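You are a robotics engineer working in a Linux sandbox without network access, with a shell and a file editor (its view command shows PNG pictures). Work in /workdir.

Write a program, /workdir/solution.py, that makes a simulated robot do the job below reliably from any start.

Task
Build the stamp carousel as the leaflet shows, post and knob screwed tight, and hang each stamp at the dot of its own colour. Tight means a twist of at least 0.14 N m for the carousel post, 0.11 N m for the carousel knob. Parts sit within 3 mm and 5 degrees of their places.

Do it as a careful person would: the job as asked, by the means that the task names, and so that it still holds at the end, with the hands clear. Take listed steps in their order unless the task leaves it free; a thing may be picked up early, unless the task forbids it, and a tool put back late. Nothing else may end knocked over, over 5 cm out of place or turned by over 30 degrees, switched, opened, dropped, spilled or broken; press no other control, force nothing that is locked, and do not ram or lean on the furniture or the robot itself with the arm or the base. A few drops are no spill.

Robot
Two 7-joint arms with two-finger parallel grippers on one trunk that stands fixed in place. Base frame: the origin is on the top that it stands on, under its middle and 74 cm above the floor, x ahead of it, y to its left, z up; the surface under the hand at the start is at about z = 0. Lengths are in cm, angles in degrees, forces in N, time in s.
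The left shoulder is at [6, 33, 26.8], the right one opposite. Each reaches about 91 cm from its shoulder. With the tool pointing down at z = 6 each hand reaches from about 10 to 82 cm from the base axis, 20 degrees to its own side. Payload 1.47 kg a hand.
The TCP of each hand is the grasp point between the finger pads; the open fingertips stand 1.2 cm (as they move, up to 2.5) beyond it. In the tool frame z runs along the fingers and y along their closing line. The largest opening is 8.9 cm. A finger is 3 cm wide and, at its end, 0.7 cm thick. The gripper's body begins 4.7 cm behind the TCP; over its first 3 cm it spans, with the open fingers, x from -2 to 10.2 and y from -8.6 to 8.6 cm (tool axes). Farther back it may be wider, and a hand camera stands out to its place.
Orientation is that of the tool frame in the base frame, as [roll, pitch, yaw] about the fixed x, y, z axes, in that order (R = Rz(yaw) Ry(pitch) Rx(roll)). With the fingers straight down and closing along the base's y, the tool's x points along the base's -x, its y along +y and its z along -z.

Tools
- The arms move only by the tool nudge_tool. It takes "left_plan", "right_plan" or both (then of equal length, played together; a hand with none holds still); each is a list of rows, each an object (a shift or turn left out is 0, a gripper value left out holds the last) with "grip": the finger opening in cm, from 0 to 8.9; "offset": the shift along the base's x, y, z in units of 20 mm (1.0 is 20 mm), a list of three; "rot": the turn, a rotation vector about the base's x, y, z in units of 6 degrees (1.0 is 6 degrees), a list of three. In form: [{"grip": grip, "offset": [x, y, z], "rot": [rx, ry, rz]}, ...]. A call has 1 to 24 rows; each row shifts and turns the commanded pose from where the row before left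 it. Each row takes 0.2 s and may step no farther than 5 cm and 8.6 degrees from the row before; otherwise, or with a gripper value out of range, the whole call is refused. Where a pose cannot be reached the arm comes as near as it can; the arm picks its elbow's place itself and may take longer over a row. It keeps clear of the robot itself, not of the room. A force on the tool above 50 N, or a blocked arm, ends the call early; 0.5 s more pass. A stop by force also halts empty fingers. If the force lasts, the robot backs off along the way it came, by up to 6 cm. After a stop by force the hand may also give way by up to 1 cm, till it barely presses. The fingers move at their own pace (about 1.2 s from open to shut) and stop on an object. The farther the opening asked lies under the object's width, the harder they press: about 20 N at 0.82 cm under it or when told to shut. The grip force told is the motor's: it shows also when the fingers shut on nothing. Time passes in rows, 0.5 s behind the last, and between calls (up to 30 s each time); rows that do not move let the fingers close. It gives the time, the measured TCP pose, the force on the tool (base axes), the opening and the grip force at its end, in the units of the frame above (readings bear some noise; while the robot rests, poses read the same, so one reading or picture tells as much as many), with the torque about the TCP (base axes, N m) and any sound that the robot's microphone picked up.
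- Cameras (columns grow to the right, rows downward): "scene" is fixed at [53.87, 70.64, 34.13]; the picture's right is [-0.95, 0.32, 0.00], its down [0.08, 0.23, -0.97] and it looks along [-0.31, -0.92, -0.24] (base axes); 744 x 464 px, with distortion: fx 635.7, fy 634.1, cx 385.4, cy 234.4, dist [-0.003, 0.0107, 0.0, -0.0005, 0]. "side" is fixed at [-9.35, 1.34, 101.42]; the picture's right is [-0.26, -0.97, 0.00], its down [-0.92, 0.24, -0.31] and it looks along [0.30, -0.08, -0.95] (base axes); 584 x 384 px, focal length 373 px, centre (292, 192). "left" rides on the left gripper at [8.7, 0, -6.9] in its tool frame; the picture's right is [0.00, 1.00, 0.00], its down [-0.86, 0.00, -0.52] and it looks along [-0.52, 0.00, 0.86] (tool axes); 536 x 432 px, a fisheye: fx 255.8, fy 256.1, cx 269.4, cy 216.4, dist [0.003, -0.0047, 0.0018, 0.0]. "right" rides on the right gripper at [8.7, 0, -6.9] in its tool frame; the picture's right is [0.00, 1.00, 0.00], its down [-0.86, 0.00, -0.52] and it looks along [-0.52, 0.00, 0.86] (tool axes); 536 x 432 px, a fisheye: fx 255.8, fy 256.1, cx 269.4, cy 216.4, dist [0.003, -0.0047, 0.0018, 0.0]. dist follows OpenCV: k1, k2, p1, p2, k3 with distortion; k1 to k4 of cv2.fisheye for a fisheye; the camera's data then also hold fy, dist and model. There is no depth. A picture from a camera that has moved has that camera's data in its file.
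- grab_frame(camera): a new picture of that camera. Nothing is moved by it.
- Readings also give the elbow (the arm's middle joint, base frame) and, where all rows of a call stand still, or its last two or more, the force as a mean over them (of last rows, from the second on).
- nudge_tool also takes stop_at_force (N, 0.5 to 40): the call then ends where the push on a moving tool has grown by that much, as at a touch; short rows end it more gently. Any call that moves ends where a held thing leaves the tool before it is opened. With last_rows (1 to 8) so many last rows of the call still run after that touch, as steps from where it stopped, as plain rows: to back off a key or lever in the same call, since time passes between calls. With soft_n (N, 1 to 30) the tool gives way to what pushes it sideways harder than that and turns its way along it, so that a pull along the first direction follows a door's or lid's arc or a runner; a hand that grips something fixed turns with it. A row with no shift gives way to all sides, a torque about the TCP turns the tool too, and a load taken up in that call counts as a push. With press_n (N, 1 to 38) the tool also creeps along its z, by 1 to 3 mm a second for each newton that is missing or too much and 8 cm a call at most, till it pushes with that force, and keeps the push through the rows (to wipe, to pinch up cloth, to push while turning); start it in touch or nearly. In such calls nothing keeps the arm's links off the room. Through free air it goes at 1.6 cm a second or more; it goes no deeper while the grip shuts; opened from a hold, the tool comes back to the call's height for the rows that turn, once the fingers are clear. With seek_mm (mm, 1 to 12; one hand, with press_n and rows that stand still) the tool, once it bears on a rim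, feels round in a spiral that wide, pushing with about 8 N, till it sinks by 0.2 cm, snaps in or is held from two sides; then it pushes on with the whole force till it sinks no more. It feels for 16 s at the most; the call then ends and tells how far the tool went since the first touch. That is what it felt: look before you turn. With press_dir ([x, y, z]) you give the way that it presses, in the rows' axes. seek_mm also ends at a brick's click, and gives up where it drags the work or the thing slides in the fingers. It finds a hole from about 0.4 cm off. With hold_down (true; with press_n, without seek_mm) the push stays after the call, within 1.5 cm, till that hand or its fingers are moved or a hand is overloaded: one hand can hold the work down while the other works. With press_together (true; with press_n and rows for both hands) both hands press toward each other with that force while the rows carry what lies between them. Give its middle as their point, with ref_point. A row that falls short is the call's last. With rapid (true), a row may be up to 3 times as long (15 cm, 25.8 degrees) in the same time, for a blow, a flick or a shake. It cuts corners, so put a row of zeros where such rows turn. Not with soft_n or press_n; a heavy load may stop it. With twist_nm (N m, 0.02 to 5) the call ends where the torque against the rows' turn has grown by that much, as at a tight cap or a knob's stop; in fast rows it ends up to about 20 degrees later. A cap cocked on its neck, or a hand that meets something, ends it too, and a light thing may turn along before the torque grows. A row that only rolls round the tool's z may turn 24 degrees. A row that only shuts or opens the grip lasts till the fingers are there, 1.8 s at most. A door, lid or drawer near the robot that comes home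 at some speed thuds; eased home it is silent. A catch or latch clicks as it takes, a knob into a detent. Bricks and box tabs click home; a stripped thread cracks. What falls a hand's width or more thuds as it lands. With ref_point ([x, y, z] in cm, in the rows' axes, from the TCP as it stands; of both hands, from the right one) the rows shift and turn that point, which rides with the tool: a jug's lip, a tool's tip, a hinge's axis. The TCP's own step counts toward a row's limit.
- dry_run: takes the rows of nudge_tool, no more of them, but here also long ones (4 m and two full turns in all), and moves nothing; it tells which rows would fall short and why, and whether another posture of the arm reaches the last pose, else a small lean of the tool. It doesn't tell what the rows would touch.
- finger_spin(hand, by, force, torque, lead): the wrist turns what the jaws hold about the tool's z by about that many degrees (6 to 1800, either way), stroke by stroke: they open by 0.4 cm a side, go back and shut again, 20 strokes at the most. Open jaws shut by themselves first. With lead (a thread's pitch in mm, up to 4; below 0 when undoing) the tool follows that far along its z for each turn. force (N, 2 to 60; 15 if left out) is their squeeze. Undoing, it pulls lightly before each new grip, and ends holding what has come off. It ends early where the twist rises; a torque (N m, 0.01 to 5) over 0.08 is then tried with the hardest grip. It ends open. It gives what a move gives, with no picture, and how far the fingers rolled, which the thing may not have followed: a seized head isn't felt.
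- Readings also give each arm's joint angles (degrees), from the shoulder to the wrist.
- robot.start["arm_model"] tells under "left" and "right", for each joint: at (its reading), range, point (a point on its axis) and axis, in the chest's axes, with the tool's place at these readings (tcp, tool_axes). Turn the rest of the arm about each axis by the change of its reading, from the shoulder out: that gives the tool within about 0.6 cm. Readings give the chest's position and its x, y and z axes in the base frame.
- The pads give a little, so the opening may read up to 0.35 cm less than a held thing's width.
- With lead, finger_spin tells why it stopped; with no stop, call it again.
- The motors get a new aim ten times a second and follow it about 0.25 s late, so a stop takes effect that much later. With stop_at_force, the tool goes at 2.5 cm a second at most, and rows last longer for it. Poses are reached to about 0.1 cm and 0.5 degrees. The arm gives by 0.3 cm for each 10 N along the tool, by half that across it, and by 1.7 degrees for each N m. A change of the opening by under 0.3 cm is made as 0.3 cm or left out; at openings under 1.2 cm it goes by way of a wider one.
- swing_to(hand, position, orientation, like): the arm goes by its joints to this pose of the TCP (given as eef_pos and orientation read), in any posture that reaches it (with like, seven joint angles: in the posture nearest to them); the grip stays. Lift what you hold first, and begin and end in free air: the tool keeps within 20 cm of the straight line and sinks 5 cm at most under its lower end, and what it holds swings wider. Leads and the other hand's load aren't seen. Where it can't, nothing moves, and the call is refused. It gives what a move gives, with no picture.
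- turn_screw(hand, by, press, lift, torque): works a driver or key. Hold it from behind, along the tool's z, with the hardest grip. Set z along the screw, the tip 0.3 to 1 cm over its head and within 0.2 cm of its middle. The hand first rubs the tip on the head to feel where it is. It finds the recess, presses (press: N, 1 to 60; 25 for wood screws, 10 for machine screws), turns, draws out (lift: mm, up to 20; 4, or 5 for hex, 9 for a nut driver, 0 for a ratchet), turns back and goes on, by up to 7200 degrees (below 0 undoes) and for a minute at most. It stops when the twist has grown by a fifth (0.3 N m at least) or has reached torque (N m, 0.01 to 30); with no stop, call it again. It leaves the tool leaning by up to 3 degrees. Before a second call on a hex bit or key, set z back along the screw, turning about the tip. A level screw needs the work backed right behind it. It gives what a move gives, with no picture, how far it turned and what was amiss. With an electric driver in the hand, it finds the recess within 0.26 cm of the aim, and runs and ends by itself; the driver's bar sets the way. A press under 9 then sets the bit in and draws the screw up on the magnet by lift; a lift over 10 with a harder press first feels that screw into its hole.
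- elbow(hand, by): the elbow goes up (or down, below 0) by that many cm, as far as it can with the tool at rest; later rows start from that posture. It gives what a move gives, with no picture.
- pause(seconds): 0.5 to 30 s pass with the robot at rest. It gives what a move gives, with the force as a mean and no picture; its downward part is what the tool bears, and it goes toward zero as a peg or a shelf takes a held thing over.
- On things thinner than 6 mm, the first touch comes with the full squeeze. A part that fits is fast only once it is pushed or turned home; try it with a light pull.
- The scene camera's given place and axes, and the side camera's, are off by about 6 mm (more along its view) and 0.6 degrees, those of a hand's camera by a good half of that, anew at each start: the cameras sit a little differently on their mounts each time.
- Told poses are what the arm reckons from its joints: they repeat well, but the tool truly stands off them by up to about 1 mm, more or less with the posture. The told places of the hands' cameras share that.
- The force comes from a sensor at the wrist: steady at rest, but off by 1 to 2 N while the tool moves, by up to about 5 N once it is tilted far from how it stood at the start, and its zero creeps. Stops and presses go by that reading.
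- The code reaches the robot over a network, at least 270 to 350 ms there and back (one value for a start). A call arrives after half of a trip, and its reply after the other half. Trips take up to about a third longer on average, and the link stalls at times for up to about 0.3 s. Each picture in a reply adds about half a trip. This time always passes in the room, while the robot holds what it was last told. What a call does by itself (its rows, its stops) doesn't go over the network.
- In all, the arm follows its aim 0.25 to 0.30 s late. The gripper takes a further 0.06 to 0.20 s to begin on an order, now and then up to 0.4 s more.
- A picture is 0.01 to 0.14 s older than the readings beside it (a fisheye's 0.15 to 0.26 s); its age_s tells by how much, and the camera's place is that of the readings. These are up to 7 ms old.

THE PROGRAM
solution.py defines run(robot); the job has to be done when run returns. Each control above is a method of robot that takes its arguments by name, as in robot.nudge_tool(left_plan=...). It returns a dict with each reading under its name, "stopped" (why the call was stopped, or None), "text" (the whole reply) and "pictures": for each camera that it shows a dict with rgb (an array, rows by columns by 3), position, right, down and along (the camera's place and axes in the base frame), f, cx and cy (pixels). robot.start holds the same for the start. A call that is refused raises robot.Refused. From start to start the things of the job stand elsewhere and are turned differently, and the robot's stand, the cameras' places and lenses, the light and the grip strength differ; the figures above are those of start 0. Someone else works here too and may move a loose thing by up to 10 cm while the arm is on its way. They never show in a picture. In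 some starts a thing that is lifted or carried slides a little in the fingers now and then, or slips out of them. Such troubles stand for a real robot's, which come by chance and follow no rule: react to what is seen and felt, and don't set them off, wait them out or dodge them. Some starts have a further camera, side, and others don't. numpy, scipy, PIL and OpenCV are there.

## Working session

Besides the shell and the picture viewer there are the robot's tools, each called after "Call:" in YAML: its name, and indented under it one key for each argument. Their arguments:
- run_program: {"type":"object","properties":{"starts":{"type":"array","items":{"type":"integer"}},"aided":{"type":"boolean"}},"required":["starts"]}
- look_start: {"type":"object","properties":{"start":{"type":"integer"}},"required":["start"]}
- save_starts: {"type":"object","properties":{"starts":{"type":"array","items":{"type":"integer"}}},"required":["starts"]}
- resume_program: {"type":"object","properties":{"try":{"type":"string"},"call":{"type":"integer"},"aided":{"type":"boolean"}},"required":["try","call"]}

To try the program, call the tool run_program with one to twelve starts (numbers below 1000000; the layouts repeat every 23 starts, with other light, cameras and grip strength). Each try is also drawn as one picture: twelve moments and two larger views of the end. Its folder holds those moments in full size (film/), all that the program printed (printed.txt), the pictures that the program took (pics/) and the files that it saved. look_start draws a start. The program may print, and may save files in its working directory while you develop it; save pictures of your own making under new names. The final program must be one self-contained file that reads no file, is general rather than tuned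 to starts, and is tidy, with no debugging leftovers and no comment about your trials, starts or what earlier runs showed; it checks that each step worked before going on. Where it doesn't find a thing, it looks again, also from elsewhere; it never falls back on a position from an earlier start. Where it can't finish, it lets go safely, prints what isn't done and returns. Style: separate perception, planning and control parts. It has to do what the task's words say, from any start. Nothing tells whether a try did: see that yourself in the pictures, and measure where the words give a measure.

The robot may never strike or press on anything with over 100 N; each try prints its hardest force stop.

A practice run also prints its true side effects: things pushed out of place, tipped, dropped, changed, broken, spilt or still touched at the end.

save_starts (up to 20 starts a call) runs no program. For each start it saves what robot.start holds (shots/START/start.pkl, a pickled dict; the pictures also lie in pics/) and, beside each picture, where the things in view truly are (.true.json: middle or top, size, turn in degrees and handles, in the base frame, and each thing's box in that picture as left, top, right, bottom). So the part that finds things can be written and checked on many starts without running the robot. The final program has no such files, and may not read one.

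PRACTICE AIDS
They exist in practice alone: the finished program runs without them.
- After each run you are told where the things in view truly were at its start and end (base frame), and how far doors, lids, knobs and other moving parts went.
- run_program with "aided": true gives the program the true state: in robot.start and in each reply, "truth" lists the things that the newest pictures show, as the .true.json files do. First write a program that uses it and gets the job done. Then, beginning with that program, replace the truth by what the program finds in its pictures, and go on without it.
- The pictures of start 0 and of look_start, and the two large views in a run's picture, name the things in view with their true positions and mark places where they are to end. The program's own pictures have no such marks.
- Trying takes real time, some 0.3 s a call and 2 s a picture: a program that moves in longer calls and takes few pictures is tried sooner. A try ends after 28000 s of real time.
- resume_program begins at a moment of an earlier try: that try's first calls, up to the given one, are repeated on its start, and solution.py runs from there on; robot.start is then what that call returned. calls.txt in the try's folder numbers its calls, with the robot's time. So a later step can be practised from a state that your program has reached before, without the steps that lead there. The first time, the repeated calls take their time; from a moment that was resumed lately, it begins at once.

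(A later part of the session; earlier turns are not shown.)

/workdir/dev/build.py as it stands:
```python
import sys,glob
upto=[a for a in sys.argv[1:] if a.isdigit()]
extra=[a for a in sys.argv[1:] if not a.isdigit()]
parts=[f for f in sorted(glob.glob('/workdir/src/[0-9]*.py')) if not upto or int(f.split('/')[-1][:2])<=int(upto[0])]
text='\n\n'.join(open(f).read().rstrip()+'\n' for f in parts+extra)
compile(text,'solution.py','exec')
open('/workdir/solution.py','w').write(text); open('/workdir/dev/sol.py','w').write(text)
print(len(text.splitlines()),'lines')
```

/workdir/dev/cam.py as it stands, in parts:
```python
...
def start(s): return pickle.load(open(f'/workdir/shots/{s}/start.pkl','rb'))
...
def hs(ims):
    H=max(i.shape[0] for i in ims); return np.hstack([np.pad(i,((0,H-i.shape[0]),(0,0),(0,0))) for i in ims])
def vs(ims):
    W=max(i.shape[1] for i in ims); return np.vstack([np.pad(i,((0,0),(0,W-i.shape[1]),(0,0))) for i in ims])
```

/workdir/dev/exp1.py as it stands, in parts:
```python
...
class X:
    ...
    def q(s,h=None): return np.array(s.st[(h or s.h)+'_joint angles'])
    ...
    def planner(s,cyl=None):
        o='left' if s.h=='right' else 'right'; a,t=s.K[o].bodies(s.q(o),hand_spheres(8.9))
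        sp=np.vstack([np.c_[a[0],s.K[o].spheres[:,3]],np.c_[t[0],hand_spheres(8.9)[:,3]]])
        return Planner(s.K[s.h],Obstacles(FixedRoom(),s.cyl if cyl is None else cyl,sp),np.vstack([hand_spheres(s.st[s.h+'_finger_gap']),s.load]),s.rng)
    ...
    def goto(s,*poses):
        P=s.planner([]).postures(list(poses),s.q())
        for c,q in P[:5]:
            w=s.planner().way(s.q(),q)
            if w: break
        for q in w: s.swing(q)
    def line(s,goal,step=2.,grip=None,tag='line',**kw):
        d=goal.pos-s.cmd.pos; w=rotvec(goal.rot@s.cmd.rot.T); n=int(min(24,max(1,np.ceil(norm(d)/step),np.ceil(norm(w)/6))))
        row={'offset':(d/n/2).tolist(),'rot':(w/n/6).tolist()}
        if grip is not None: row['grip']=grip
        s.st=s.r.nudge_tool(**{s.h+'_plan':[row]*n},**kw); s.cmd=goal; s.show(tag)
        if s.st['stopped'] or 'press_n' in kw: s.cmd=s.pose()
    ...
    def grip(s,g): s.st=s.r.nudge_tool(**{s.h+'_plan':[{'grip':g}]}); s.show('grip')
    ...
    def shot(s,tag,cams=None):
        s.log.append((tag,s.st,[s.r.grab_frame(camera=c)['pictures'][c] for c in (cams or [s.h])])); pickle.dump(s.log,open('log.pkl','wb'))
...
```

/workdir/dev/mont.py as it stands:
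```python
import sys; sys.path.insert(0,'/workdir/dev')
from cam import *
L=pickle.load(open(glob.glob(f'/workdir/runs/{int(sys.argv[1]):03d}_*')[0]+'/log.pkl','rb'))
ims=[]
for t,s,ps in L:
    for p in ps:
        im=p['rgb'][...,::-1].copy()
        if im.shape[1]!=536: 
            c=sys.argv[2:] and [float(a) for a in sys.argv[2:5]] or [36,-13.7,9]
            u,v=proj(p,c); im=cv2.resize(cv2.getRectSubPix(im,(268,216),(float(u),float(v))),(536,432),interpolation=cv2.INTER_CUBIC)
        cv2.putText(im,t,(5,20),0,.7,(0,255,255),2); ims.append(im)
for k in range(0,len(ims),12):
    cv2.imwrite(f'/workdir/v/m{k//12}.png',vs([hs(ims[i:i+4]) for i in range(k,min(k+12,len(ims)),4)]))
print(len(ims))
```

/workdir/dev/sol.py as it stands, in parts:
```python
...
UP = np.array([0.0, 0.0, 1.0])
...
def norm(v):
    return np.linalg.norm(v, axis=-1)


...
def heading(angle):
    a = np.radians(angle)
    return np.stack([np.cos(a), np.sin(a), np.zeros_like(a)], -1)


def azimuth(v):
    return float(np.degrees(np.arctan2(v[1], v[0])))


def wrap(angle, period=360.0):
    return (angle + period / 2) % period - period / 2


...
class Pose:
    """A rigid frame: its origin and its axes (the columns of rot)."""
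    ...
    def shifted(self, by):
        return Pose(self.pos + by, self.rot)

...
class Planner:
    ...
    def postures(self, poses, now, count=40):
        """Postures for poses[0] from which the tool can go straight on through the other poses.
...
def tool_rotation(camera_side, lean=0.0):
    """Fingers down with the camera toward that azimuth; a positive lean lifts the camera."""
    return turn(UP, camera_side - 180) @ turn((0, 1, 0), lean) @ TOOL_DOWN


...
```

Call:
resume_program:
  try: "010_start0"
  call: 62

```text
start 0: the program ran to its end; ended at 280 s after 26 calls; force stops 0; side effects: none; picture: runs/011_start0/film.png
truly, at the start (base frame, cm): carousel foot middle [36.2, -13.7, 1.4], turned -167.0 degrees; spacer tube middle [50.0, -21.6, 3.1], turned 51.0 degrees; large fork disc middle [42.9, 8.7, 1.1], turned -83.0 degrees; black knob stamp middle [30.0, 7.7, 3.4], turned 59.0 degrees; yellow knob stamp middle [15.8, 18.9, 3.4], turned -64.0 degrees; blue knob stamp middle [35.1, -25.2, 3.4], turned -2.0 degrees; orange knob stamp middle [21.8, 1.6, 3.4], turned -119.0 degrees; white knob stamp middle [20.0, -36.1, 3.4], turned -61.0 degrees; green knob stamp middle [41.0, -28.3, 3.4], turned -12.0 degrees; purple knob stamp middle [21.3, -21.3, 3.4], turned -135.0 degrees; red knob stamp middle [29.3, 16.4, 3.4], turned 70.0 degrees; small fork disc middle [43.5, -39.8, 1.1], turned -89.0 degrees; pink knob stamp middle [27.0, -35.1, 3.1], turned 7.0 degrees; teal knob stamp middle [19.0, -4.3, 3.1], turned 63.0 degrees; brown knob stamp middle [27.7, -40.1, 3.1], turned -174.0 degrees; grey knob stamp middle [8.2, 1.1, 3.1], turned -20.0 degrees
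truly, at the end (base frame, cm): carousel foot middle [36.3, -13.7, 1.4], turned -167.0 degrees; spacer tube middle [50.0, -21.6, 3.1], turned 51.0 degrees; large fork disc middle [36.4, -13.7, 8.7], turned -69.0 degrees; black knob stamp middle [30.0, 7.7, 3.4], turned 59.0 degrees; yellow knob stamp middle [15.8, 18.9, 3.4], turned -64.0 degrees; blue knob stamp middle [35.1, -25.2, 3.4], turned -2.0 degrees; orange knob stamp middle [21.8, 1.6, 3.4], turned -119.0 degrees; white knob stamp middle [20.0, -36.1, 3.4], turned -61.0 degrees; green knob stamp middle [41.0, -28.3, 3.4], turned -12.0 degrees; purple knob stamp middle [21.3, -21.3, 3.4], turned -135.0 degrees; red knob stamp middle [29.3, 16.4, 3.4], turned 70.0 degrees; small fork disc middle [43.5, -39.8, 1.1], turned -89.0 degrees; pink knob stamp middle [27.0, -35.1, 3.1], turned 7.0 degrees; teal knob stamp middle [19.0, -4.3, 3.1], turned 63.0 degrees; brown knob stamp middle [27.7, -40.1, 3.1], turned -174.0 degrees; grey knob stamp middle [8.2, 1.1, 3.1], turned -20.0 degrees
.   50.   32.   91.   14.   63. -122.]  
grip t 250.4 [43.17, 8.52, 3.33] err [-0.02  0.   -0.02] [-0.2 -0.   0.1] F [0.8, 1.2, -0.3] M [-0.12, 0.16, 0.13] gap 2.47 19.8 [  11.   50.   32.   91.   14.   63. -122.]  
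pause t 251.8 [43.17, 8.52, 3.33] err [-0.02  0.   -0.02] [-0.2 -0.   0.1] F [0.8, 0.9, 0.3] M [-0.15, 0.11, 0.12] gap 2.47 19.8 [  11.   50.   32.   91.   14.   63. -122.]  
line t 255.5 [43.19, 8.51, 25.37] err [ 0.   -0.01  0.02] [-0.2  0.   0.1] F [0.5, 1.1, -2.0] M [-0.1, 0.14, 0.1] gap 2.47 20.0 [   7.   34.   38.   80.   18.   86. -111.]  
pause t 256.8 [43.19, 8.52, 25.35] err [0. 0. 0.] [-0.2  0.   0.1] F [0.5, 1.3, -1.8] M [-0.13, 0.12, 0.11] gap 2.47 20.0 [   7.   34.   38.   80.   18.   86. -111.]  
sides [(np.float64(0.6), 150), (np.float64(0.6), 165), (np.float64(0.6), 180), (np.float64(0.7), 135), (np.float64(0.8), 105), (np.float64(0.9), 120), (np.float64(0.9), 285), (np.float64(1.0), 300), (np.float64(1.1), 90), (np.float64(1.1), 270), (np.float64(1.1), 315), (np.float64(1.2), 195), (np.float64(1.2), 210), (np.float64(1.2), 225), (np.float64(1.2), 240), (np.float64(1.2), 255), (np.float64(1.2), 330), (np.float64(1.7), 75), (np.float64(2.3), 345), (np.float64(2.4), 60), (np.float64(2.9), 0), (np.float64(2.9), 15), (np.float64(3.4), 30), (np.float64(3.5), 45)]
swing t 260.5 [36.76, -13.8, 24.38] err [0.03 0.06 0.03] [0.1 0.2 0. ] F [0.6, 1.0, -1.7] M [-0.11, 0.13, 0.09] gap 2.47 20.0 [ -17.    7.   36.  110.   18.   98. -148.]  
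line t 264.2 [36.7, -13.86, 22.66] err [-0.03 -0.    0.01] [0.1 0.2 0.1] F [0.0, 1.0, -1.5] M [-0.12, 0.03, 0.1] gap 2.47 20.0 [ -16.    8.   36.  112.   18.   95. -148.]  
line t 269.5 [36.73, -13.86, 19.5] err [-0.   -0.    0.15] [0.1 0.2 0. ] F [1.0, 1.3, -1.6] M [-0.14, 0.14, 0.12] gap 2.47 19.8 [ -16.   10.   36.  115.   17.   90. -149.]  
line t 274.9 [36.74, -13.84, 10.88] err [0.01 0.02 1.03] [0.1 0.2 0. ] F [0.2, 0.9, -1.8] M [-0.09, 0.1, 0.08] gap 2.43 19.9 [ -14.   19.   34.  121.   13.   77. -150.] stopped in row 20 (right hand): the force on the tool changed by as much as was asked; the commanded pose now lies on the row's line, as far along as the tool got 
pause t 276.3 [36.73, -13.84, 10.95] err [-0.01  0.    0.07] [0. 0. 0.] F [0.6, 0.9, -1.8] M [-0.1, 0.13, 0.08] gap 2.43 19.8 [ -14.   19.   34.  121.   13.   77. -150.]  
grip t 279.0 [36.74, -13.84, 10.95] err [0.   0.   0.07] [0. 0. 0.] F [0.5, 0.8, -0.5] M [-0.09, 0.13, 0.08] gap 4.52 0.0 [ -14.   19.   34.  121.   13.   77. -150.]
```

```bash
cd /workdir && cut -c1-260 runs/011_start0/printed.txt; python3 dev/mont.py 11 36 -13.7 14
```

```text
line t 238.6 [35.64, -8.77, 12.35] err [-0.06 -0.    0.09] [0.1 0.  0. ] F [-0.4, -1.0, 1.1] M [0.23, -0.01, 0.03] gap 4.98 0.0 [ 28.  22.  31. 114. -35.  90. -21.]  
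grip t 239.9 [35.66, -8.78, 12.33] err [-0.04 -0.01  0.07] [0. 0. 0.] F [-0.6, -1.0, 0.8] M [0.2, -0.03, 0.06] gap 4.48 0.1 [ 28.  22.  31. 114. -36.  90. -21.]  
sides [(np.float64(0.6), 120), (np.float64(0.6), 135), (np.float64(0.6), 150), (np.float64(0.6), 165), (np.float64(0.7), 330), (np.float64(0.9), 45), (np.float64(0.9), 90), (np.float64(0.9), 180), (np.float64(0.9), 345), (np.float64(1.1), 75), (np.float64(1.1)
swing t 243.5 [43.21, 8.56, 11.34] err [ 0.02  0.04 -0.01] [-0.2 -0.   0.2] F [0.4, 0.9, -0.4] M [-0.09, 0.08, 0.07] gap 4.48 0.2 [   9.   42.   34.   90.   16.   70. -119.]  
line t 248.2 [43.19, 8.55, 3.35] err [0.   0.03 0.  ] [-0.2 -0.   0.1] F [0.7, 1.1, -0.1] M [-0.13, 0.11, 0.11] gap 4.48 0.0 [  11.   50.   32.   91.   14.   63. -122.]  
grip t 250.4 [43.17, 8.52, 3.33] err [-0.02  0.   -0.02] [-0.2 -0.   0.1] F [0.8, 1.2, -0.3] M [-0.12, 0.16, 0.13] gap 2.47 19.8 [  11.   50.   32.   91.   14.   63. -122.]  
pause t 251.8 [43.17, 8.52, 3.33] err [-0.02  0.   -0.02] [-0.2 -0.   0.1] F [0.8, 0.9, 0.3] M [-0.15, 0.11, 0.12] gap 2.47 19.8 [  11.   50.   32.   91.   14.   63. -122.]  
line t 255.5 [43.19, 8.51, 25.37] err [ 0.   -0.01  0.02] [-0.2  0.   0.1] F [0.5, 1.1, -2.0] M [-0.1, 0.14, 0.1] gap 2.47 20.0 [   7.   34.   38.   80.   18.   86. -111.]  
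pause t 256.8 [43.19, 8.52, 25.35] err [0. 0. 0.] [-0.2  0.   0.1] F [0.5, 1.3, -1.8] M [-0.13, 0.12, 0.11] gap 2.47 20.0 [   7.   34.   38.   80.   18.   86. -111.]  
sides [(np.float64(0.6), 150), (np.float64(0.6), 165), (np.float64(0.6), 180), (np.float64(0.7), 135), (np.float64(0.8), 105), (np.float64(0.9), 120), (np.float64(0.9), 285), (np.float64(1.0), 300), (np.float64(1.1), 90), (np.float64(1.1), 270), (np.float64(1.
swing t 260.5 [36.76, -13.8, 24.38] err [0.03 0.06 0.03] [0.1 0.2 0. ] F [0.6, 1.0, -1.7] M [-0.11, 0.13, 0.09] gap 2.47 20.0 [ -17.    7.   36.  110.   18.   98. -148.]  
line t 264.2 [36.7, -13.86, 22.66] err [-0.03 -0.    0.01] [0.1 0.2 0.1] F [0.0, 1.0, -1.5] M [-0.12, 0.03, 0.1] gap 2.47 20.0 [ -16.    8.   36.  112.   18.   95. -148.]  
line t 269.5 [36.73, -13.86, 19.5] err [-0.   -0.    0.15] [0.1 0.2 0. ] F [1.0, 1.3, -1.6] M [-0.14, 0.14, 0.12] gap 2.47 19.8 [ -16.   10.   36.  115.   17.   90. -149.]  
line t 274.9 [36.74, -13.84, 10.88] err [0.01 0.02 1.03] [0.1 0.2 0. ] F [0.2, 0.9, -1.8] M [-0.09, 0.1, 0.08] gap 2.43 19.9 [ -14.   19.   34.  121.   13.   77. -150.] stopped in row 20 (right hand): the force on the tool changed by as much as was asked; the 
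pause t 276.3 [36.73, -13.84, 10.95] err [-0.01  0.    0.07] [0. 0. 0.] F [0.6, 0.9, -1.8] M [-0.1, 0.13, 0.08] gap 2.43 19.8 [ -14.   19.   34.  121.   13.   77. -150.]  
grip t 279.0 [36.74, -13.84, 10.95] err [0.   0.   0.07] [0. 0. 0.] F [0.5, 0.8, -0.5] M [-0.09, 0.13, 0.08] gap 4.52 0.0 [ -14.   19.   34.  121.   13.   77. -150.]  
12
```

View /workdir/v/m0.png

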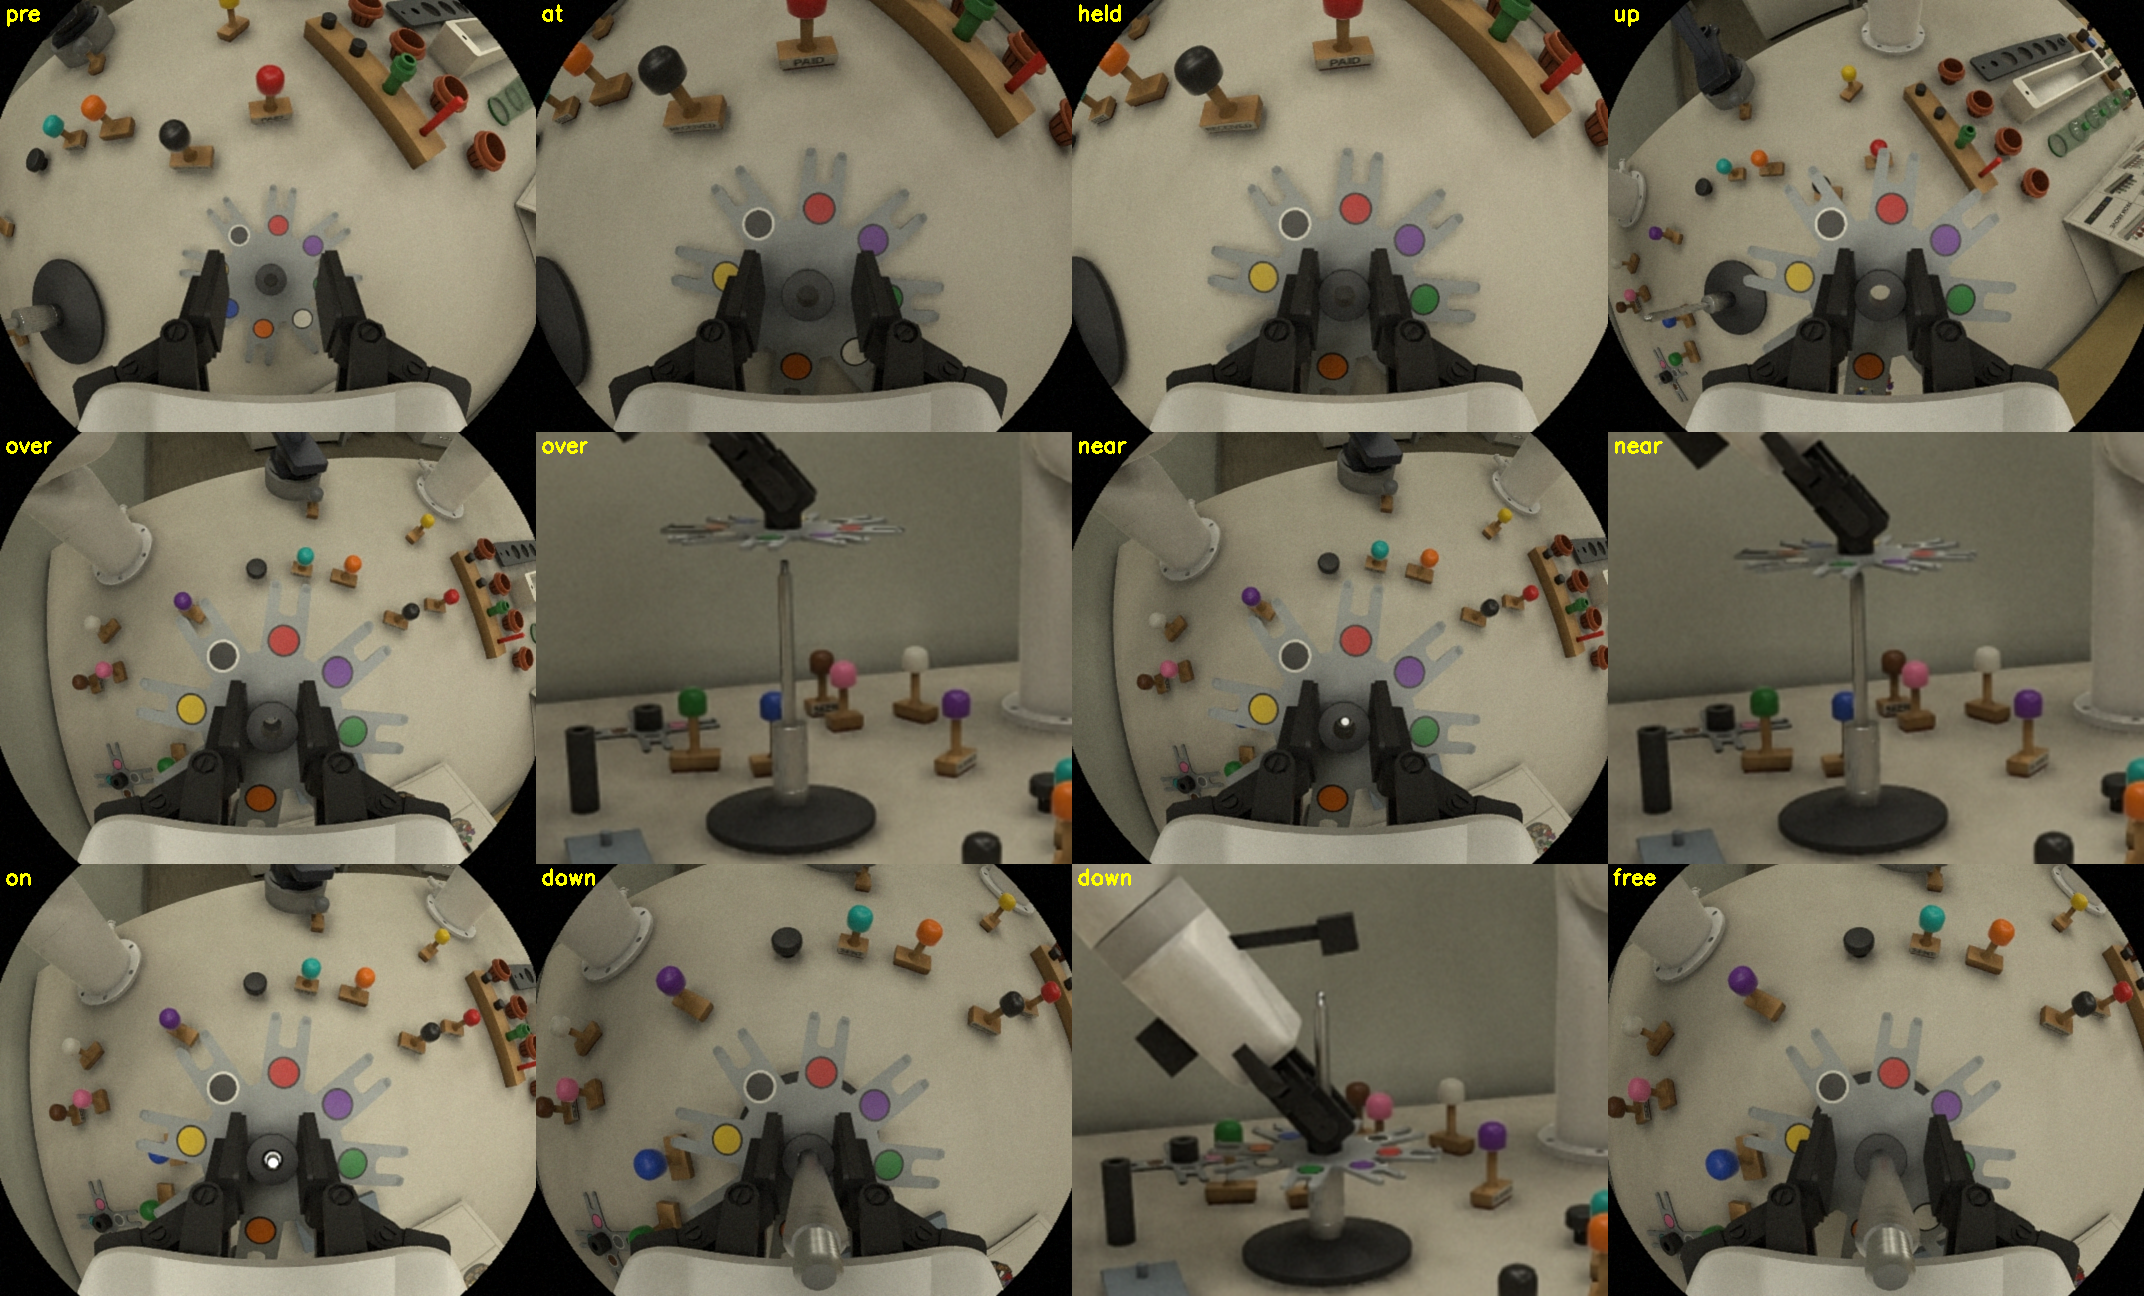

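```bash
cd /workdir
cat >> dev/exp1.py <<'E'
def tr(x,cam='side'):
    r=x.r.grab_frame(camera=cam); x.T=getattr(x,'T',{}); x.T.update({t['name']:t for t in r['truth']}); return x.T
def hang(x,name,disc,k,seat,top,extra):
    T=tr(x); s=T[name+' knob stamp']; D=T[disc]; az=D['yaw']+k; c=np.array(D['centre']); c[2]-=1.1
    others=[(*t['centre'][:2],*t['foot_top_z'],1.2) for n,t in T.items() if ('stamp' in n or 'spacer' in n) and name not in n]
    x.cyl=others+extra+[(*s['centre'][:2],0,top,1.1)]
    print('==',name,s['centre'],s['yaw'],'disc',D['centre'],D['yaw'],D['tilt'])
    g=Pose(np.array([*s['centre'][:2],top+.7]),tool_rotation(s['yaw']-90))
    x.load=np.zeros((0,4)); x.grip(4)
    if not x.planner([]).postures([g.shifted(UP*6),g],x.q()): print('NO PICK'); return
    x.goto(g.shifted(UP*6),g); x.shot(name+' pre'); x.line(g,step=1,stop_at_force=5); x.grip(0); x.shot(name+' held')
    x.line(g.shifted(UP*8)); x.cyl=others+extra
    x.load=np.array([(0,0,2,1.2),(0,0,4,.6),(0,1,top,1.4),(0,-1,top,1.4)])
    z=c[2]+.25+2.1+.7; R=tool_rotation(az)
    P=lambda r,dz: Pose(np.array([c[0],c[1],z+dz])+heading(az)*r,R)
    if not x.planner([]).postures([P(seat+4,1),P(seat,1)],x.q()):
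        print('NO PLACE'); x.line(g,step=1); x.grip(4); x.line(g.shifted(UP*6)); return
    x.goto(P(seat+4,1),P(seat,1),P(seat,0)); x.shot(name+' before')
    x.line(P(seat,1),step=.4,stop_at_force=3); x.shot(name+' in')
    x.line(P(seat,-.3),step=.1,stop_at_force=1.5); x.grip(3.6); x.load=np.zeros((0,4))
    x.line(P(seat+1,5),step=1); x.shot(name+' hung')
    T=tr(x,'scene'); s=T[name+' knob stamp']; D=T[disc]; d=np.array(s['centre'])-D['centre']
    print('   RESULT r %.2f az %.1f z %.1f yaw %.0f tilt'%(norm(d[:2]),wrap(azimuth(d)-D['yaw']-k),s['foot_top_z'][0],wrap(s['yaw']-90-D['yaw']-k)),s['tilt'],'disc',D['centre'],D['yaw'],D['tilt'])
E
cat > dev/e.py <<'E'
def run(robot):
    x=X(robot)
    x.line(x.cmd.shifted(-heading(165)*5+UP*5)); x.line(x.cmd.shifted(UP*8))
    tr(x,'scene')
    extra=[(36.3,-13.75,0,19.3,.6),(36.3,-13.75,0,9.8,1.2),(36.3,-13.75,7.6,8,8.1)]
    for k,n in enumerate('blue orange white green purple red black yellow'.split()):
        hang(x,n,'large fork disc',45*k,6.65,6.7,extra)
E
python3 dev/build.py dev/am.py dev/exp1.py dev/e.py; tail -1 runs/011_start0/calls.txt
```

```text
501 lines
88 279.4 s grab_frame
```

Call:
resume_program:
  try: "011_start0"
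  call: 88
  aided: true

```text
start 0: the program crashed; ended at 381 s after 53 calls; force stops 0; side effects: stamp white is still touched; picture: runs/012_start0/film.png
truly, at the start (base frame, cm): carousel foot middle [36.2, -13.7, 1.4], turned -167.0 degrees; spacer tube middle [50.0, -21.6, 3.1], turned 51.0 degrees; large fork disc middle [42.9, 8.7, 1.1], turned -83.0 degrees; black knob stamp middle [30.0, 7.7, 3.4], turned 59.0 degrees; yellow knob stamp middle [15.8, 18.9, 3.4], turned -64.0 degrees; blue knob stamp middle [35.1, -25.2, 3.4], turned -2.0 degrees; orange knob stamp middle [21.8, 1.6, 3.4], turned -119.0 degrees; white knob stamp middle [20.0, -36.1, 3.4], turned -61.0 degrees; green knob stamp middle [41.0, -28.3, 3.4], turned -12.0 degrees; purple knob stamp middle [21.3, -21.3, 3.4], turned -135.0 degrees; red knob stamp middle [29.3, 16.4, 3.4], turned 70.0 degrees; small fork disc middle [43.5, -39.8, 1.1], turned -89.0 degrees; pink knob stamp middle [27.0, -35.1, 3.1], turned 7.0 degrees; teal knob stamp middle [19.0, -4.3, 3.1], turned 63.0 degrees; brown knob stamp middle [27.7, -40.1, 3.1], turned -174.0 degrees; grey knob stamp middle [8.2, 1.1, 3.1], turned -20.0 degrees
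truly, at the end (base frame, cm): carousel foot middle [36.3, -13.7, 1.4], turned -167.0 degrees; spacer tube middle [50.0, -21.6, 3.1], turned 51.0 degrees; large fork disc middle [36.3, -13.7, 8.8], turned -68.0 degrees; black knob stamp middle [30.0, 7.7, 3.4], turned 59.0 degrees; yellow knob stamp middle [15.8, 18.9, 3.4], turned -64.0 degrees; blue knob stamp middle [38.9, -19.9, 6.5], turned 29.0 degrees; orange knob stamp middle [42.5, -16.3, 6.5], turned 59.0 degrees; white knob stamp middle [64.5, 18.4, 44.3], turned -81.0 degrees; green knob stamp middle [41.0, -28.3, 3.4], turned -12.0 degrees; purple knob stamp middle [21.3, -21.3, 3.4], turned -135.0 degrees; red knob stamp middle [29.3, 16.4, 3.4], turned 70.0 degrees; small fork disc middle [43.5, -39.8, 1.1], turned -89.0 degrees; pink knob stamp middle [27.0, -35.1, 3.1], turned 7.0 degrees; teal knob stamp middle [19.0, -4.3, 3.1], turned 63.0 degrees; brown knob stamp middle [27.7, -40.1, 3.1], turned -174.0 degrees; grey knob stamp middle [8.2, 1.1, 3.1], turned -20.0 degrees
.72] err [ 0.03  0.02 -0.06] [ 0.  -0.1 -0. ] F [0.7, 1.6, -0.3] M [-0.18, 0.09, -0.02] gap 3.99 0.1 [  79.   34.  -44.  107. -107.  -32.   46.]  
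swing t 366.3 [50.85, -12.07, 38.71] err [ 0.05  0.01 -0.  ] [0.  0.1 0.1] F [0.4, 1.1, -0.2] M [-0.11, 0.05, -0.09] gap 3.99 0.0 [  84.   54. -119.  100.  -99.  -84. -118.]  
swing t 368.7 [19.98, -36.1, 13.4] err [-0.02  0.   -0.  ] [-0.  -0.1 -0. ] F [0.1, 0.9, -0.1] M [-0.13, 0.02, -0.01] gap 3.99 0.0 [ 118.   36. -148.  161. -157.  -52.  -79.]  
line t 372.6 [20.0, -36.12, 7.41] err [ 0.   -0.02  0.01] [-0.  -0.1 -0. ] F [-0.1, 0.2, -0.5] M [-0.03, 0.0, -0.01] gap 3.99 0.0 [ 114.   25. -141.  166. -154.  -37.  -80.]  
grip t 374.5 [19.99, -36.11, 7.42] err [-0.01 -0.01  0.02] [-0.  -0.1 -0. ] F [-0.3, 0.3, -0.4] M [-0.06, -0.01, -0.01] gap 2.28 19.7 [ 114.   25. -141.  166. -154.  -37.  -80.]  
line t 376.8 [19.97, -36.07, 15.41] err [-0.03  0.03  0.01] [-0.  -0.1 -0. ] F [0.0, 0.4, -0.4] M [-0.07, 0.01, -0.02] gap 2.28 19.9 [ 117.   39. -149.  159. -157.  -57.  -80.]  
swing t 380.3 [60.51, 17.49, 43.77] err [-0.05  0.04 -0.  ] [ 0.   0.1 -0.1] F [1.2, 1.1, 1.0] M [-0.03, 0.17, -0.12] gap 2.28 20.1 [ 102.   48.  -79.   87. -102.   15.  -67.]  
Traceback (most recent call last):
  File "solution.py", line 501, in run
    hang(x,n,'large fork disc',45*k,6.65,6.7,extra)
    ~~~~^^^^^^^^^^^^^^^^^^^^^^^^^^^^^^^^^^^^^^^^^^^
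  File "solution.py", line 487, in hang
    x.goto(P(seat+4,1),P(seat,1),P(seat,0)); x.shot(name+' before')
    ~~~~~~^^^^^^^^^^^^^^^^^^^^^^^^^^^^^^^^^
  File "solution.py", line 437, in goto
    for q in w: s.swing(q)
                ~~~~~~~^^^
  File "solution.py", line 431, in swing
    p=s.K[s.h].pose(q); s.st=s.r.swing_to(hand=s.h,position=p.pos.tolist(),orientation=Rotation.from_matrix(p.rot).as_euler('xyz',degrees=True).tolist(),like=q.tolist()); s.cmd=p; s.show('swing')
                             ~~~~~~~~~~~~^^^^^^^^^^^^^^^^^^^^^^^^^^^^^^^^^^^^^^^^^^^^^^^^^^^^^^^^^^^^^^^^^^^^^^^^^^^^^^^^^^^^^^^^^^^^^^^^^^^^^^^^^^^^^^^^^^^^^^^^^^^^^^^^
Refused: it found no way there; nothing moved
```

```bash
cd /workdir && grep -v ^swing runs/012_start0/printed.txt | sed 's/err.*F \[/F [/; s/stopped in row.*/STOP/' | cut -c1-170; python3 dev/mont.py 12 36 -13.7 10
```

```text
line t 281.4 [41.54, -15.15, 15.92] F [0.2, 1.0, -0.6] M [-0.11, 0.12, 0.09] gap 4.52 0.1 [ -14.   21.   33.  108.   10.   88. -148.]  
line t 283.1 [41.58, -15.13, 23.92] F [0.6, 1.0, -0.1] M [-0.12, 0.09, 0.1] gap 4.52 0.0 [ -16.   16.   34.  101.   13.  100. -147.]  
== blue [35.1, -25.2, 3.4] -2.0 disc [36.4, -13.7, 8.7] -69.0 0
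grip t 285.5 [41.6, -15.13, 23.89] F [0.4, 1.1, -0.3] M [-0.12, 0.1, 0.09] gap 3.99 0.1 [ -16.   16.   34.  101.   13.  100. -147.]  
line t 296.3 [35.1, -25.18, 7.46] F [-0.1, 0.4, -0.3] M [-0.07, 0.01, -0.01] gap 3.99 0.1 [-45. -33.  67. 159.  44.  45.  75.]  
grip t 298.1 [35.09, -25.19, 7.44] F [-0.1, 0.6, -0.3] M [-0.1, 0.01, -0.01] gap 2.28 19.6 [-45. -33.  67. 159.  44.  45.  75.]  
line t 301.2 [35.12, -25.18, 15.3] F [0.1, 0.5, -0.5] M [-0.08, 0.03, -0.02] gap 2.28 19.8 [-39. -44.  52. 154.  38.  63.  76.]  
line t 310.9 [38.85, -19.94, 11.66] F [-0.3, 0.4, -0.4] M [-0.07, -0.01, -0.02] gap 2.28 20.1 [-49. -34.  70. 147.  41.  53.  59.]  
line t 315.2 [38.87, -19.94, 10.62] F [-0.2, 0.6, 0.2] M [-0.08, 0.02, -0.01] gap 2.28 19.9 [-50. -33.  73. 148.  42.  51.  59.] STOP
grip t 316.8 [38.88, -19.93, 10.62] F [0.0, 0.4, -0.1] M [-0.06, 0.04, -0.01] gap 3.61 0.0 [-50. -33.  73. 148.  42.  51.  59.]  
line t 318.9 [39.1, -20.85, 15.67] F [-0.2, 0.4, -0.4] M [-0.05, -0.01, -0.02] gap 3.61 0.0 [-46. -37.  62. 145.  38.  61.  59.]  
   RESULT r 6.72 az 0.8 z 3.3 yaw 6 tilt 0 disc [36.3, -13.7, 8.7] -68.0 0
== orange [21.8, 1.6, 3.4] -119.0 disc [36.3, -13.7, 8.7] -68.0 0
grip t 321.9 [39.11, -20.85, 15.69] F [-0.1, 0.0, -0.1] M [0.0, 0.01, -0.02] gap 3.99 0.0 [-46. -37.  62. 145.  38.  61.  59.]  
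line t 331.5 [21.81, 1.57, 7.36] F [0.0, 0.3, -0.2] M [-0.04, 0.02, -0.02] gap 3.99 0.1 [ 39.  -1.  26. 147.   1.  34. -86.]  
grip t 333.2 [21.81, 1.57, 7.38] F [0.0, 0.4, -0.1] M [-0.06, 0.01, -0.02] gap 2.28 20.1 [ 39.  -1.  26. 147.   1.  34. -86.]  
line t 335.5 [21.78, 1.62, 15.38] F [0.2, 0.5, -0.7] M [-0.08, 0.05, -0.01] gap 2.28 19.7 [ 40. -12.  25. 142.   7.  50. -91.]  
line t 347.3 [42.44, -16.32, 11.58] F [0.0, 0.5, -0.7] M [-0.09, 0.01, -0.02] gap 2.28 20.0 [ 27.  -3.  -2. 141.  -0.  43.  48.]  
line t 351.7 [42.44, -16.32, 10.48] F [0.0, 0.6, 0.1] M [-0.08, 0.0, -0.01] gap 2.28 20.0 [ 27.  -2.  -2. 141.  -0.  40.  48.] STOP
grip t 353.2 [42.44, -16.31, 10.47] F [-0.2, 0.6, -0.2] M [-0.09, -0.01, -0.01] gap 3.61 0.0 [ 27.  -2.  -2. 141.  -0.  40.  48.]  
line t 355.3 [43.31, -16.67, 15.64] F [-0.1, 0.4, -0.7] M [-0.06, 0.01, -0.02] gap 3.61 0.1 [ 26.  -7.  -2. 137.   0.  50.  47.]  
   RESULT r 6.72 az 0.2 z 3.0 yaw -8 tilt 2 disc [36.3, -13.7, 8.8] -68.0 2
== white [20.0, -36.1, 3.4] -61.0 disc [36.3, -13.7, 8.8] -68.0 2
grip t 358.2 [43.3, -16.65, 15.6] F [-0.2, 0.7, -0.7] M [-0.11, -0.01, -0.02] gap 3.99 0.1 [ 26.  -6.  -2. 137.   0.  49.  47.]  
line t 372.6 [20.0, -36.12, 7.41] F [-0.1, 0.2, -0.5] M [-0.03, 0.0, -0.01] gap 3.99 0.0 [ 114.   25. -141.  166. -154.  -37.  -80.]  
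grip t 374.5 [19.99, -36.11, 7.42] F [-0.3, 0.3, -0.4] M [-0.06, -0.01, -0.01] gap 2.28 19.7 [ 114.   25. -141.  166. -154.  -37.  -80.]  
line t 376.8 [19.97, -36.07, 15.41] F [0.0, 0.4, -0.4] M [-0.07, 0.01, -0.02] gap 2.28 19.9 [ 117.   39. -149.  159. -157.  -57.  -80.]  
Traceback (most recent call last):
  File "solution.py", line 501, in run
    hang(x,n,'large fork disc',45*k,6.65,6.7,extra)
    ~~~~^^^^^^^^^^^^^^^^^^^^^^^^^^^^^^^^^^^^^^^^^^^
  File "solution.py", line 487, in hang
    x.goto(P(seat+4,1),P(seat,1),P(seat,0)); x.shot(name+' before')
    ~~~~~~^^^^^^^^^^^^^^^^^^^^^^^^^^^^^^^^^
  File "solution.py", line 437, in goto
    for q in w: s.swing(q)
                ~~~~~~~^^^
  File "solution.py", line 431, in swing
    p=s.K[s.h].pose(q); s.st=s.r.swing_to(hand=s.h,position=p.pos.tolist(),orientation=Rotation.from_matrix(p.rot).as_euler('xyz',degrees=True).tolist(),like=q.tolist());
                             ~~~~~~~~~~~~^^^^^^^^^^^^^^^^^^^^^^^^^^^^^^^^^^^^^^^^^^^^^^^^^^^^^^^^^^^^^^^^^^^^^^^^^^^^^^^^^^^^^^^^^^^^^^^^^^^^^^^^^^^^^^^^^^^^^^^^^^^^^^^^
Refused: it found no way there; nothing moved
12
```

```bash
cd /workdir && python3 dev/mont.py 12 36 -13.7 10 && ls -la v/m0.png
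```

```text
12
-rw-r--r-- 1 agent agent 4241161 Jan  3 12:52 v/m0.png
```

View /workdir/v/m0.png

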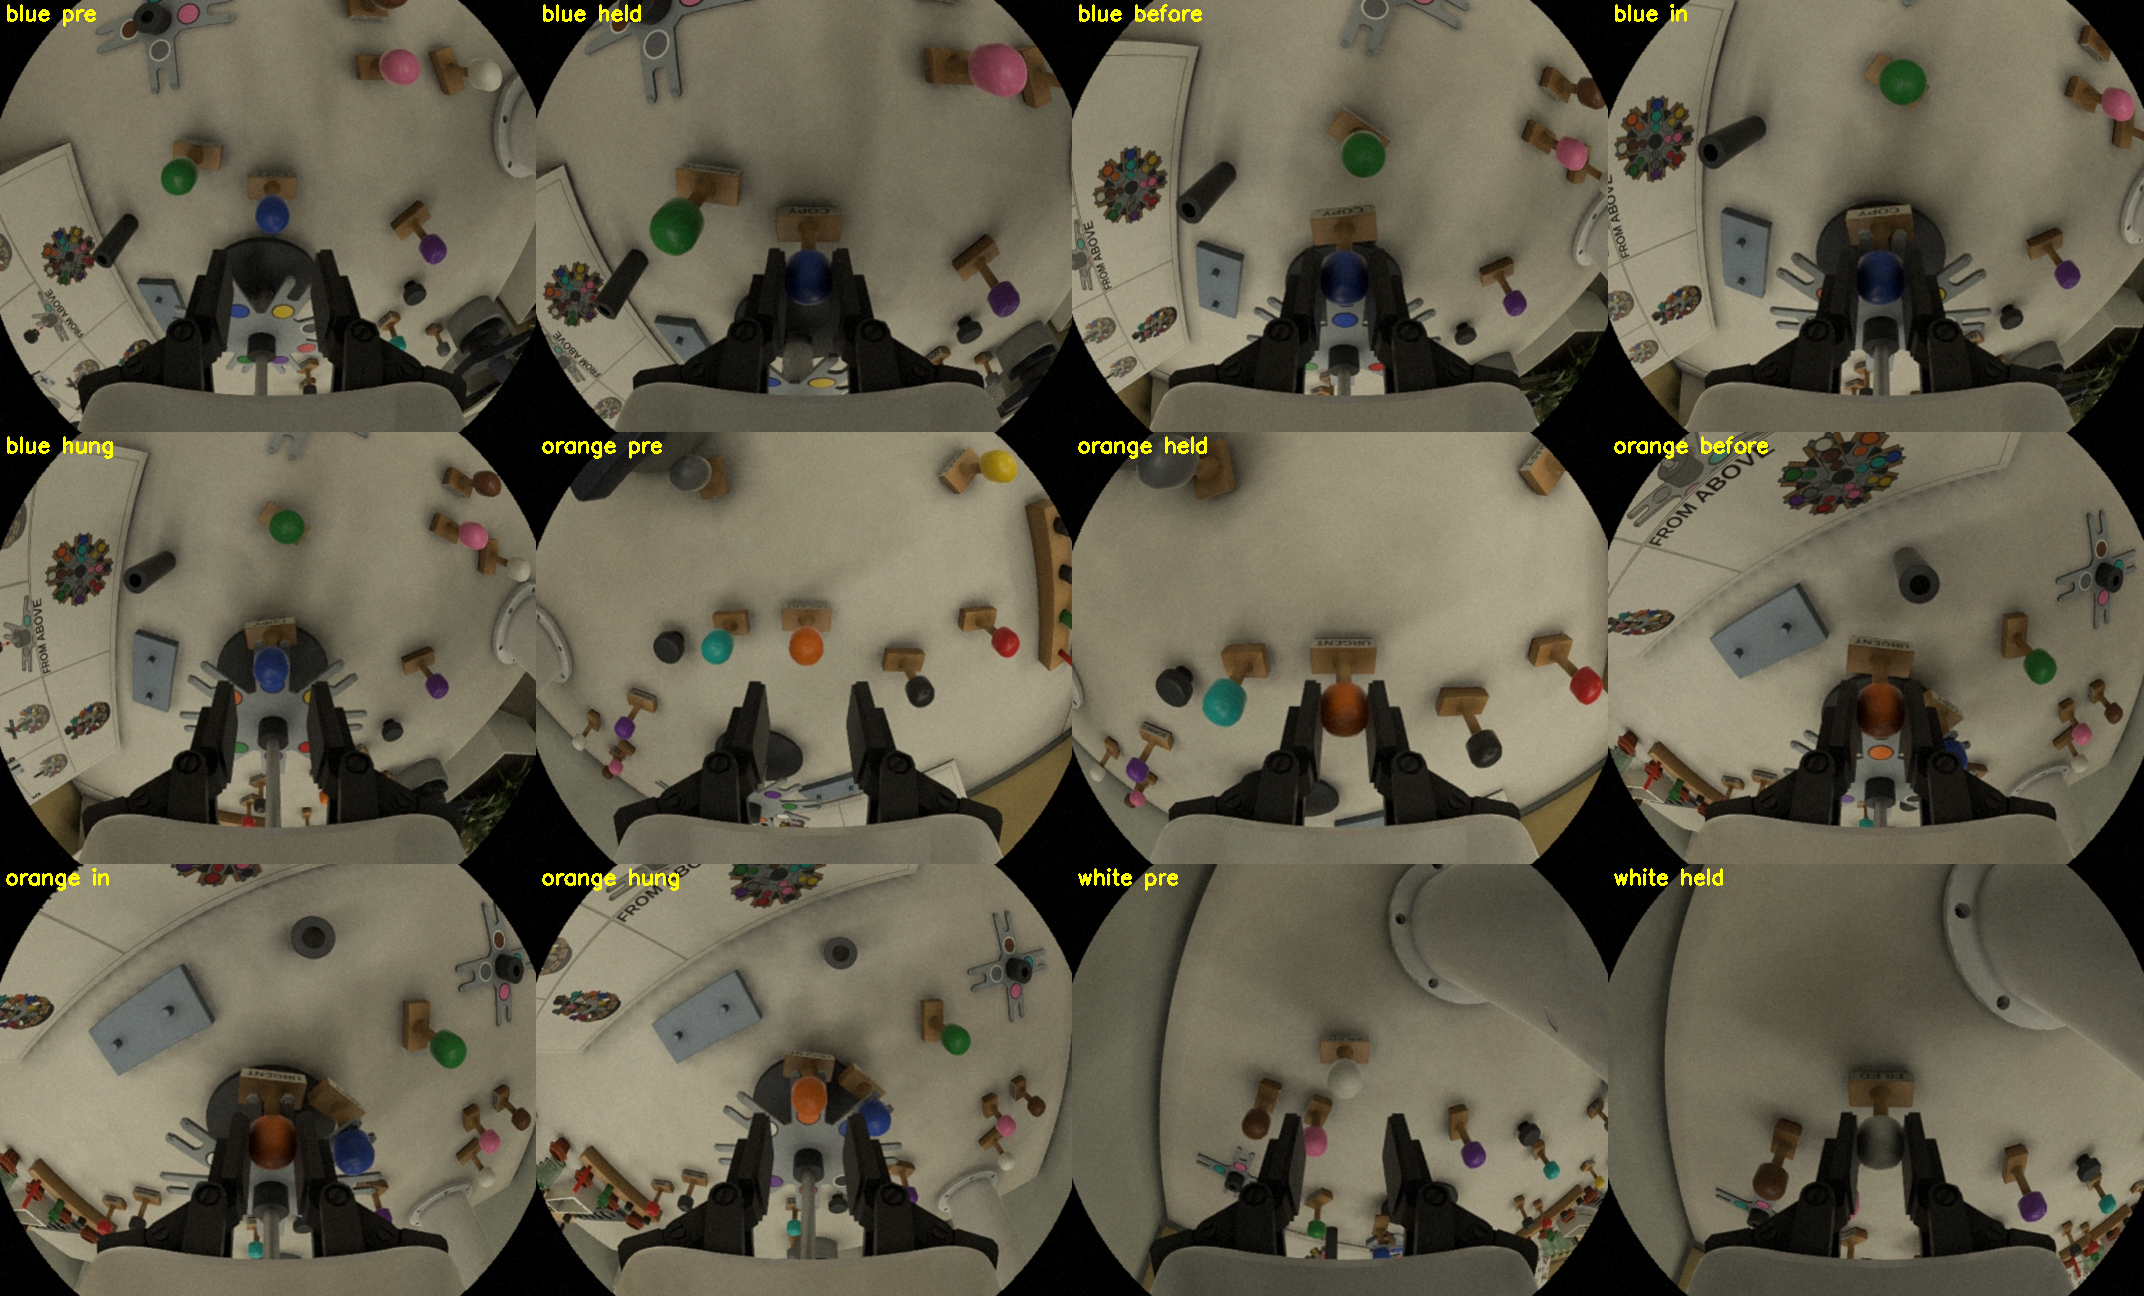

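```bash
cd /workdir
python3 - <<'E'
import sys; sys.path.insert(0,'dev')
from cam import *
ims=[]
for s in range(23):
    p=start(s)['pictures']; im=cv2.resize(p['right']['rgb'][...,::-1],(335,270),interpolation=cv2.INTER_AREA); cv2.putText(im,str(s),(3,18),0,.6,(0,255,255),2); ims.append(im)
cv2.imwrite('v/a.png',vs([hs(ims[i:i+6]) for i in range(0,23,6)]))
print({k:v for k,v in start(3)['pictures']['right'].items() if k!='rgb'})
E
```

```text
{'position': array([ 30.43, -50.73,  39.91]), 'right': array([ 0.e+00,  1.e+00, -9.e-04]), 'down': array([8.553e-01, 4.000e-04, 5.182e-01]), 'along': array([ 5.182e-01, -8.000e-04, -8.553e-01]), 'f': 255.8, 'cx': 269.4, 'cy': 216.4, 'fy': 256.1, 'dist': array([ 0.003 , -0.0047,  0.0018,  0.    ]), 'model': 'fisheye', 'age_s': 0.234}
```

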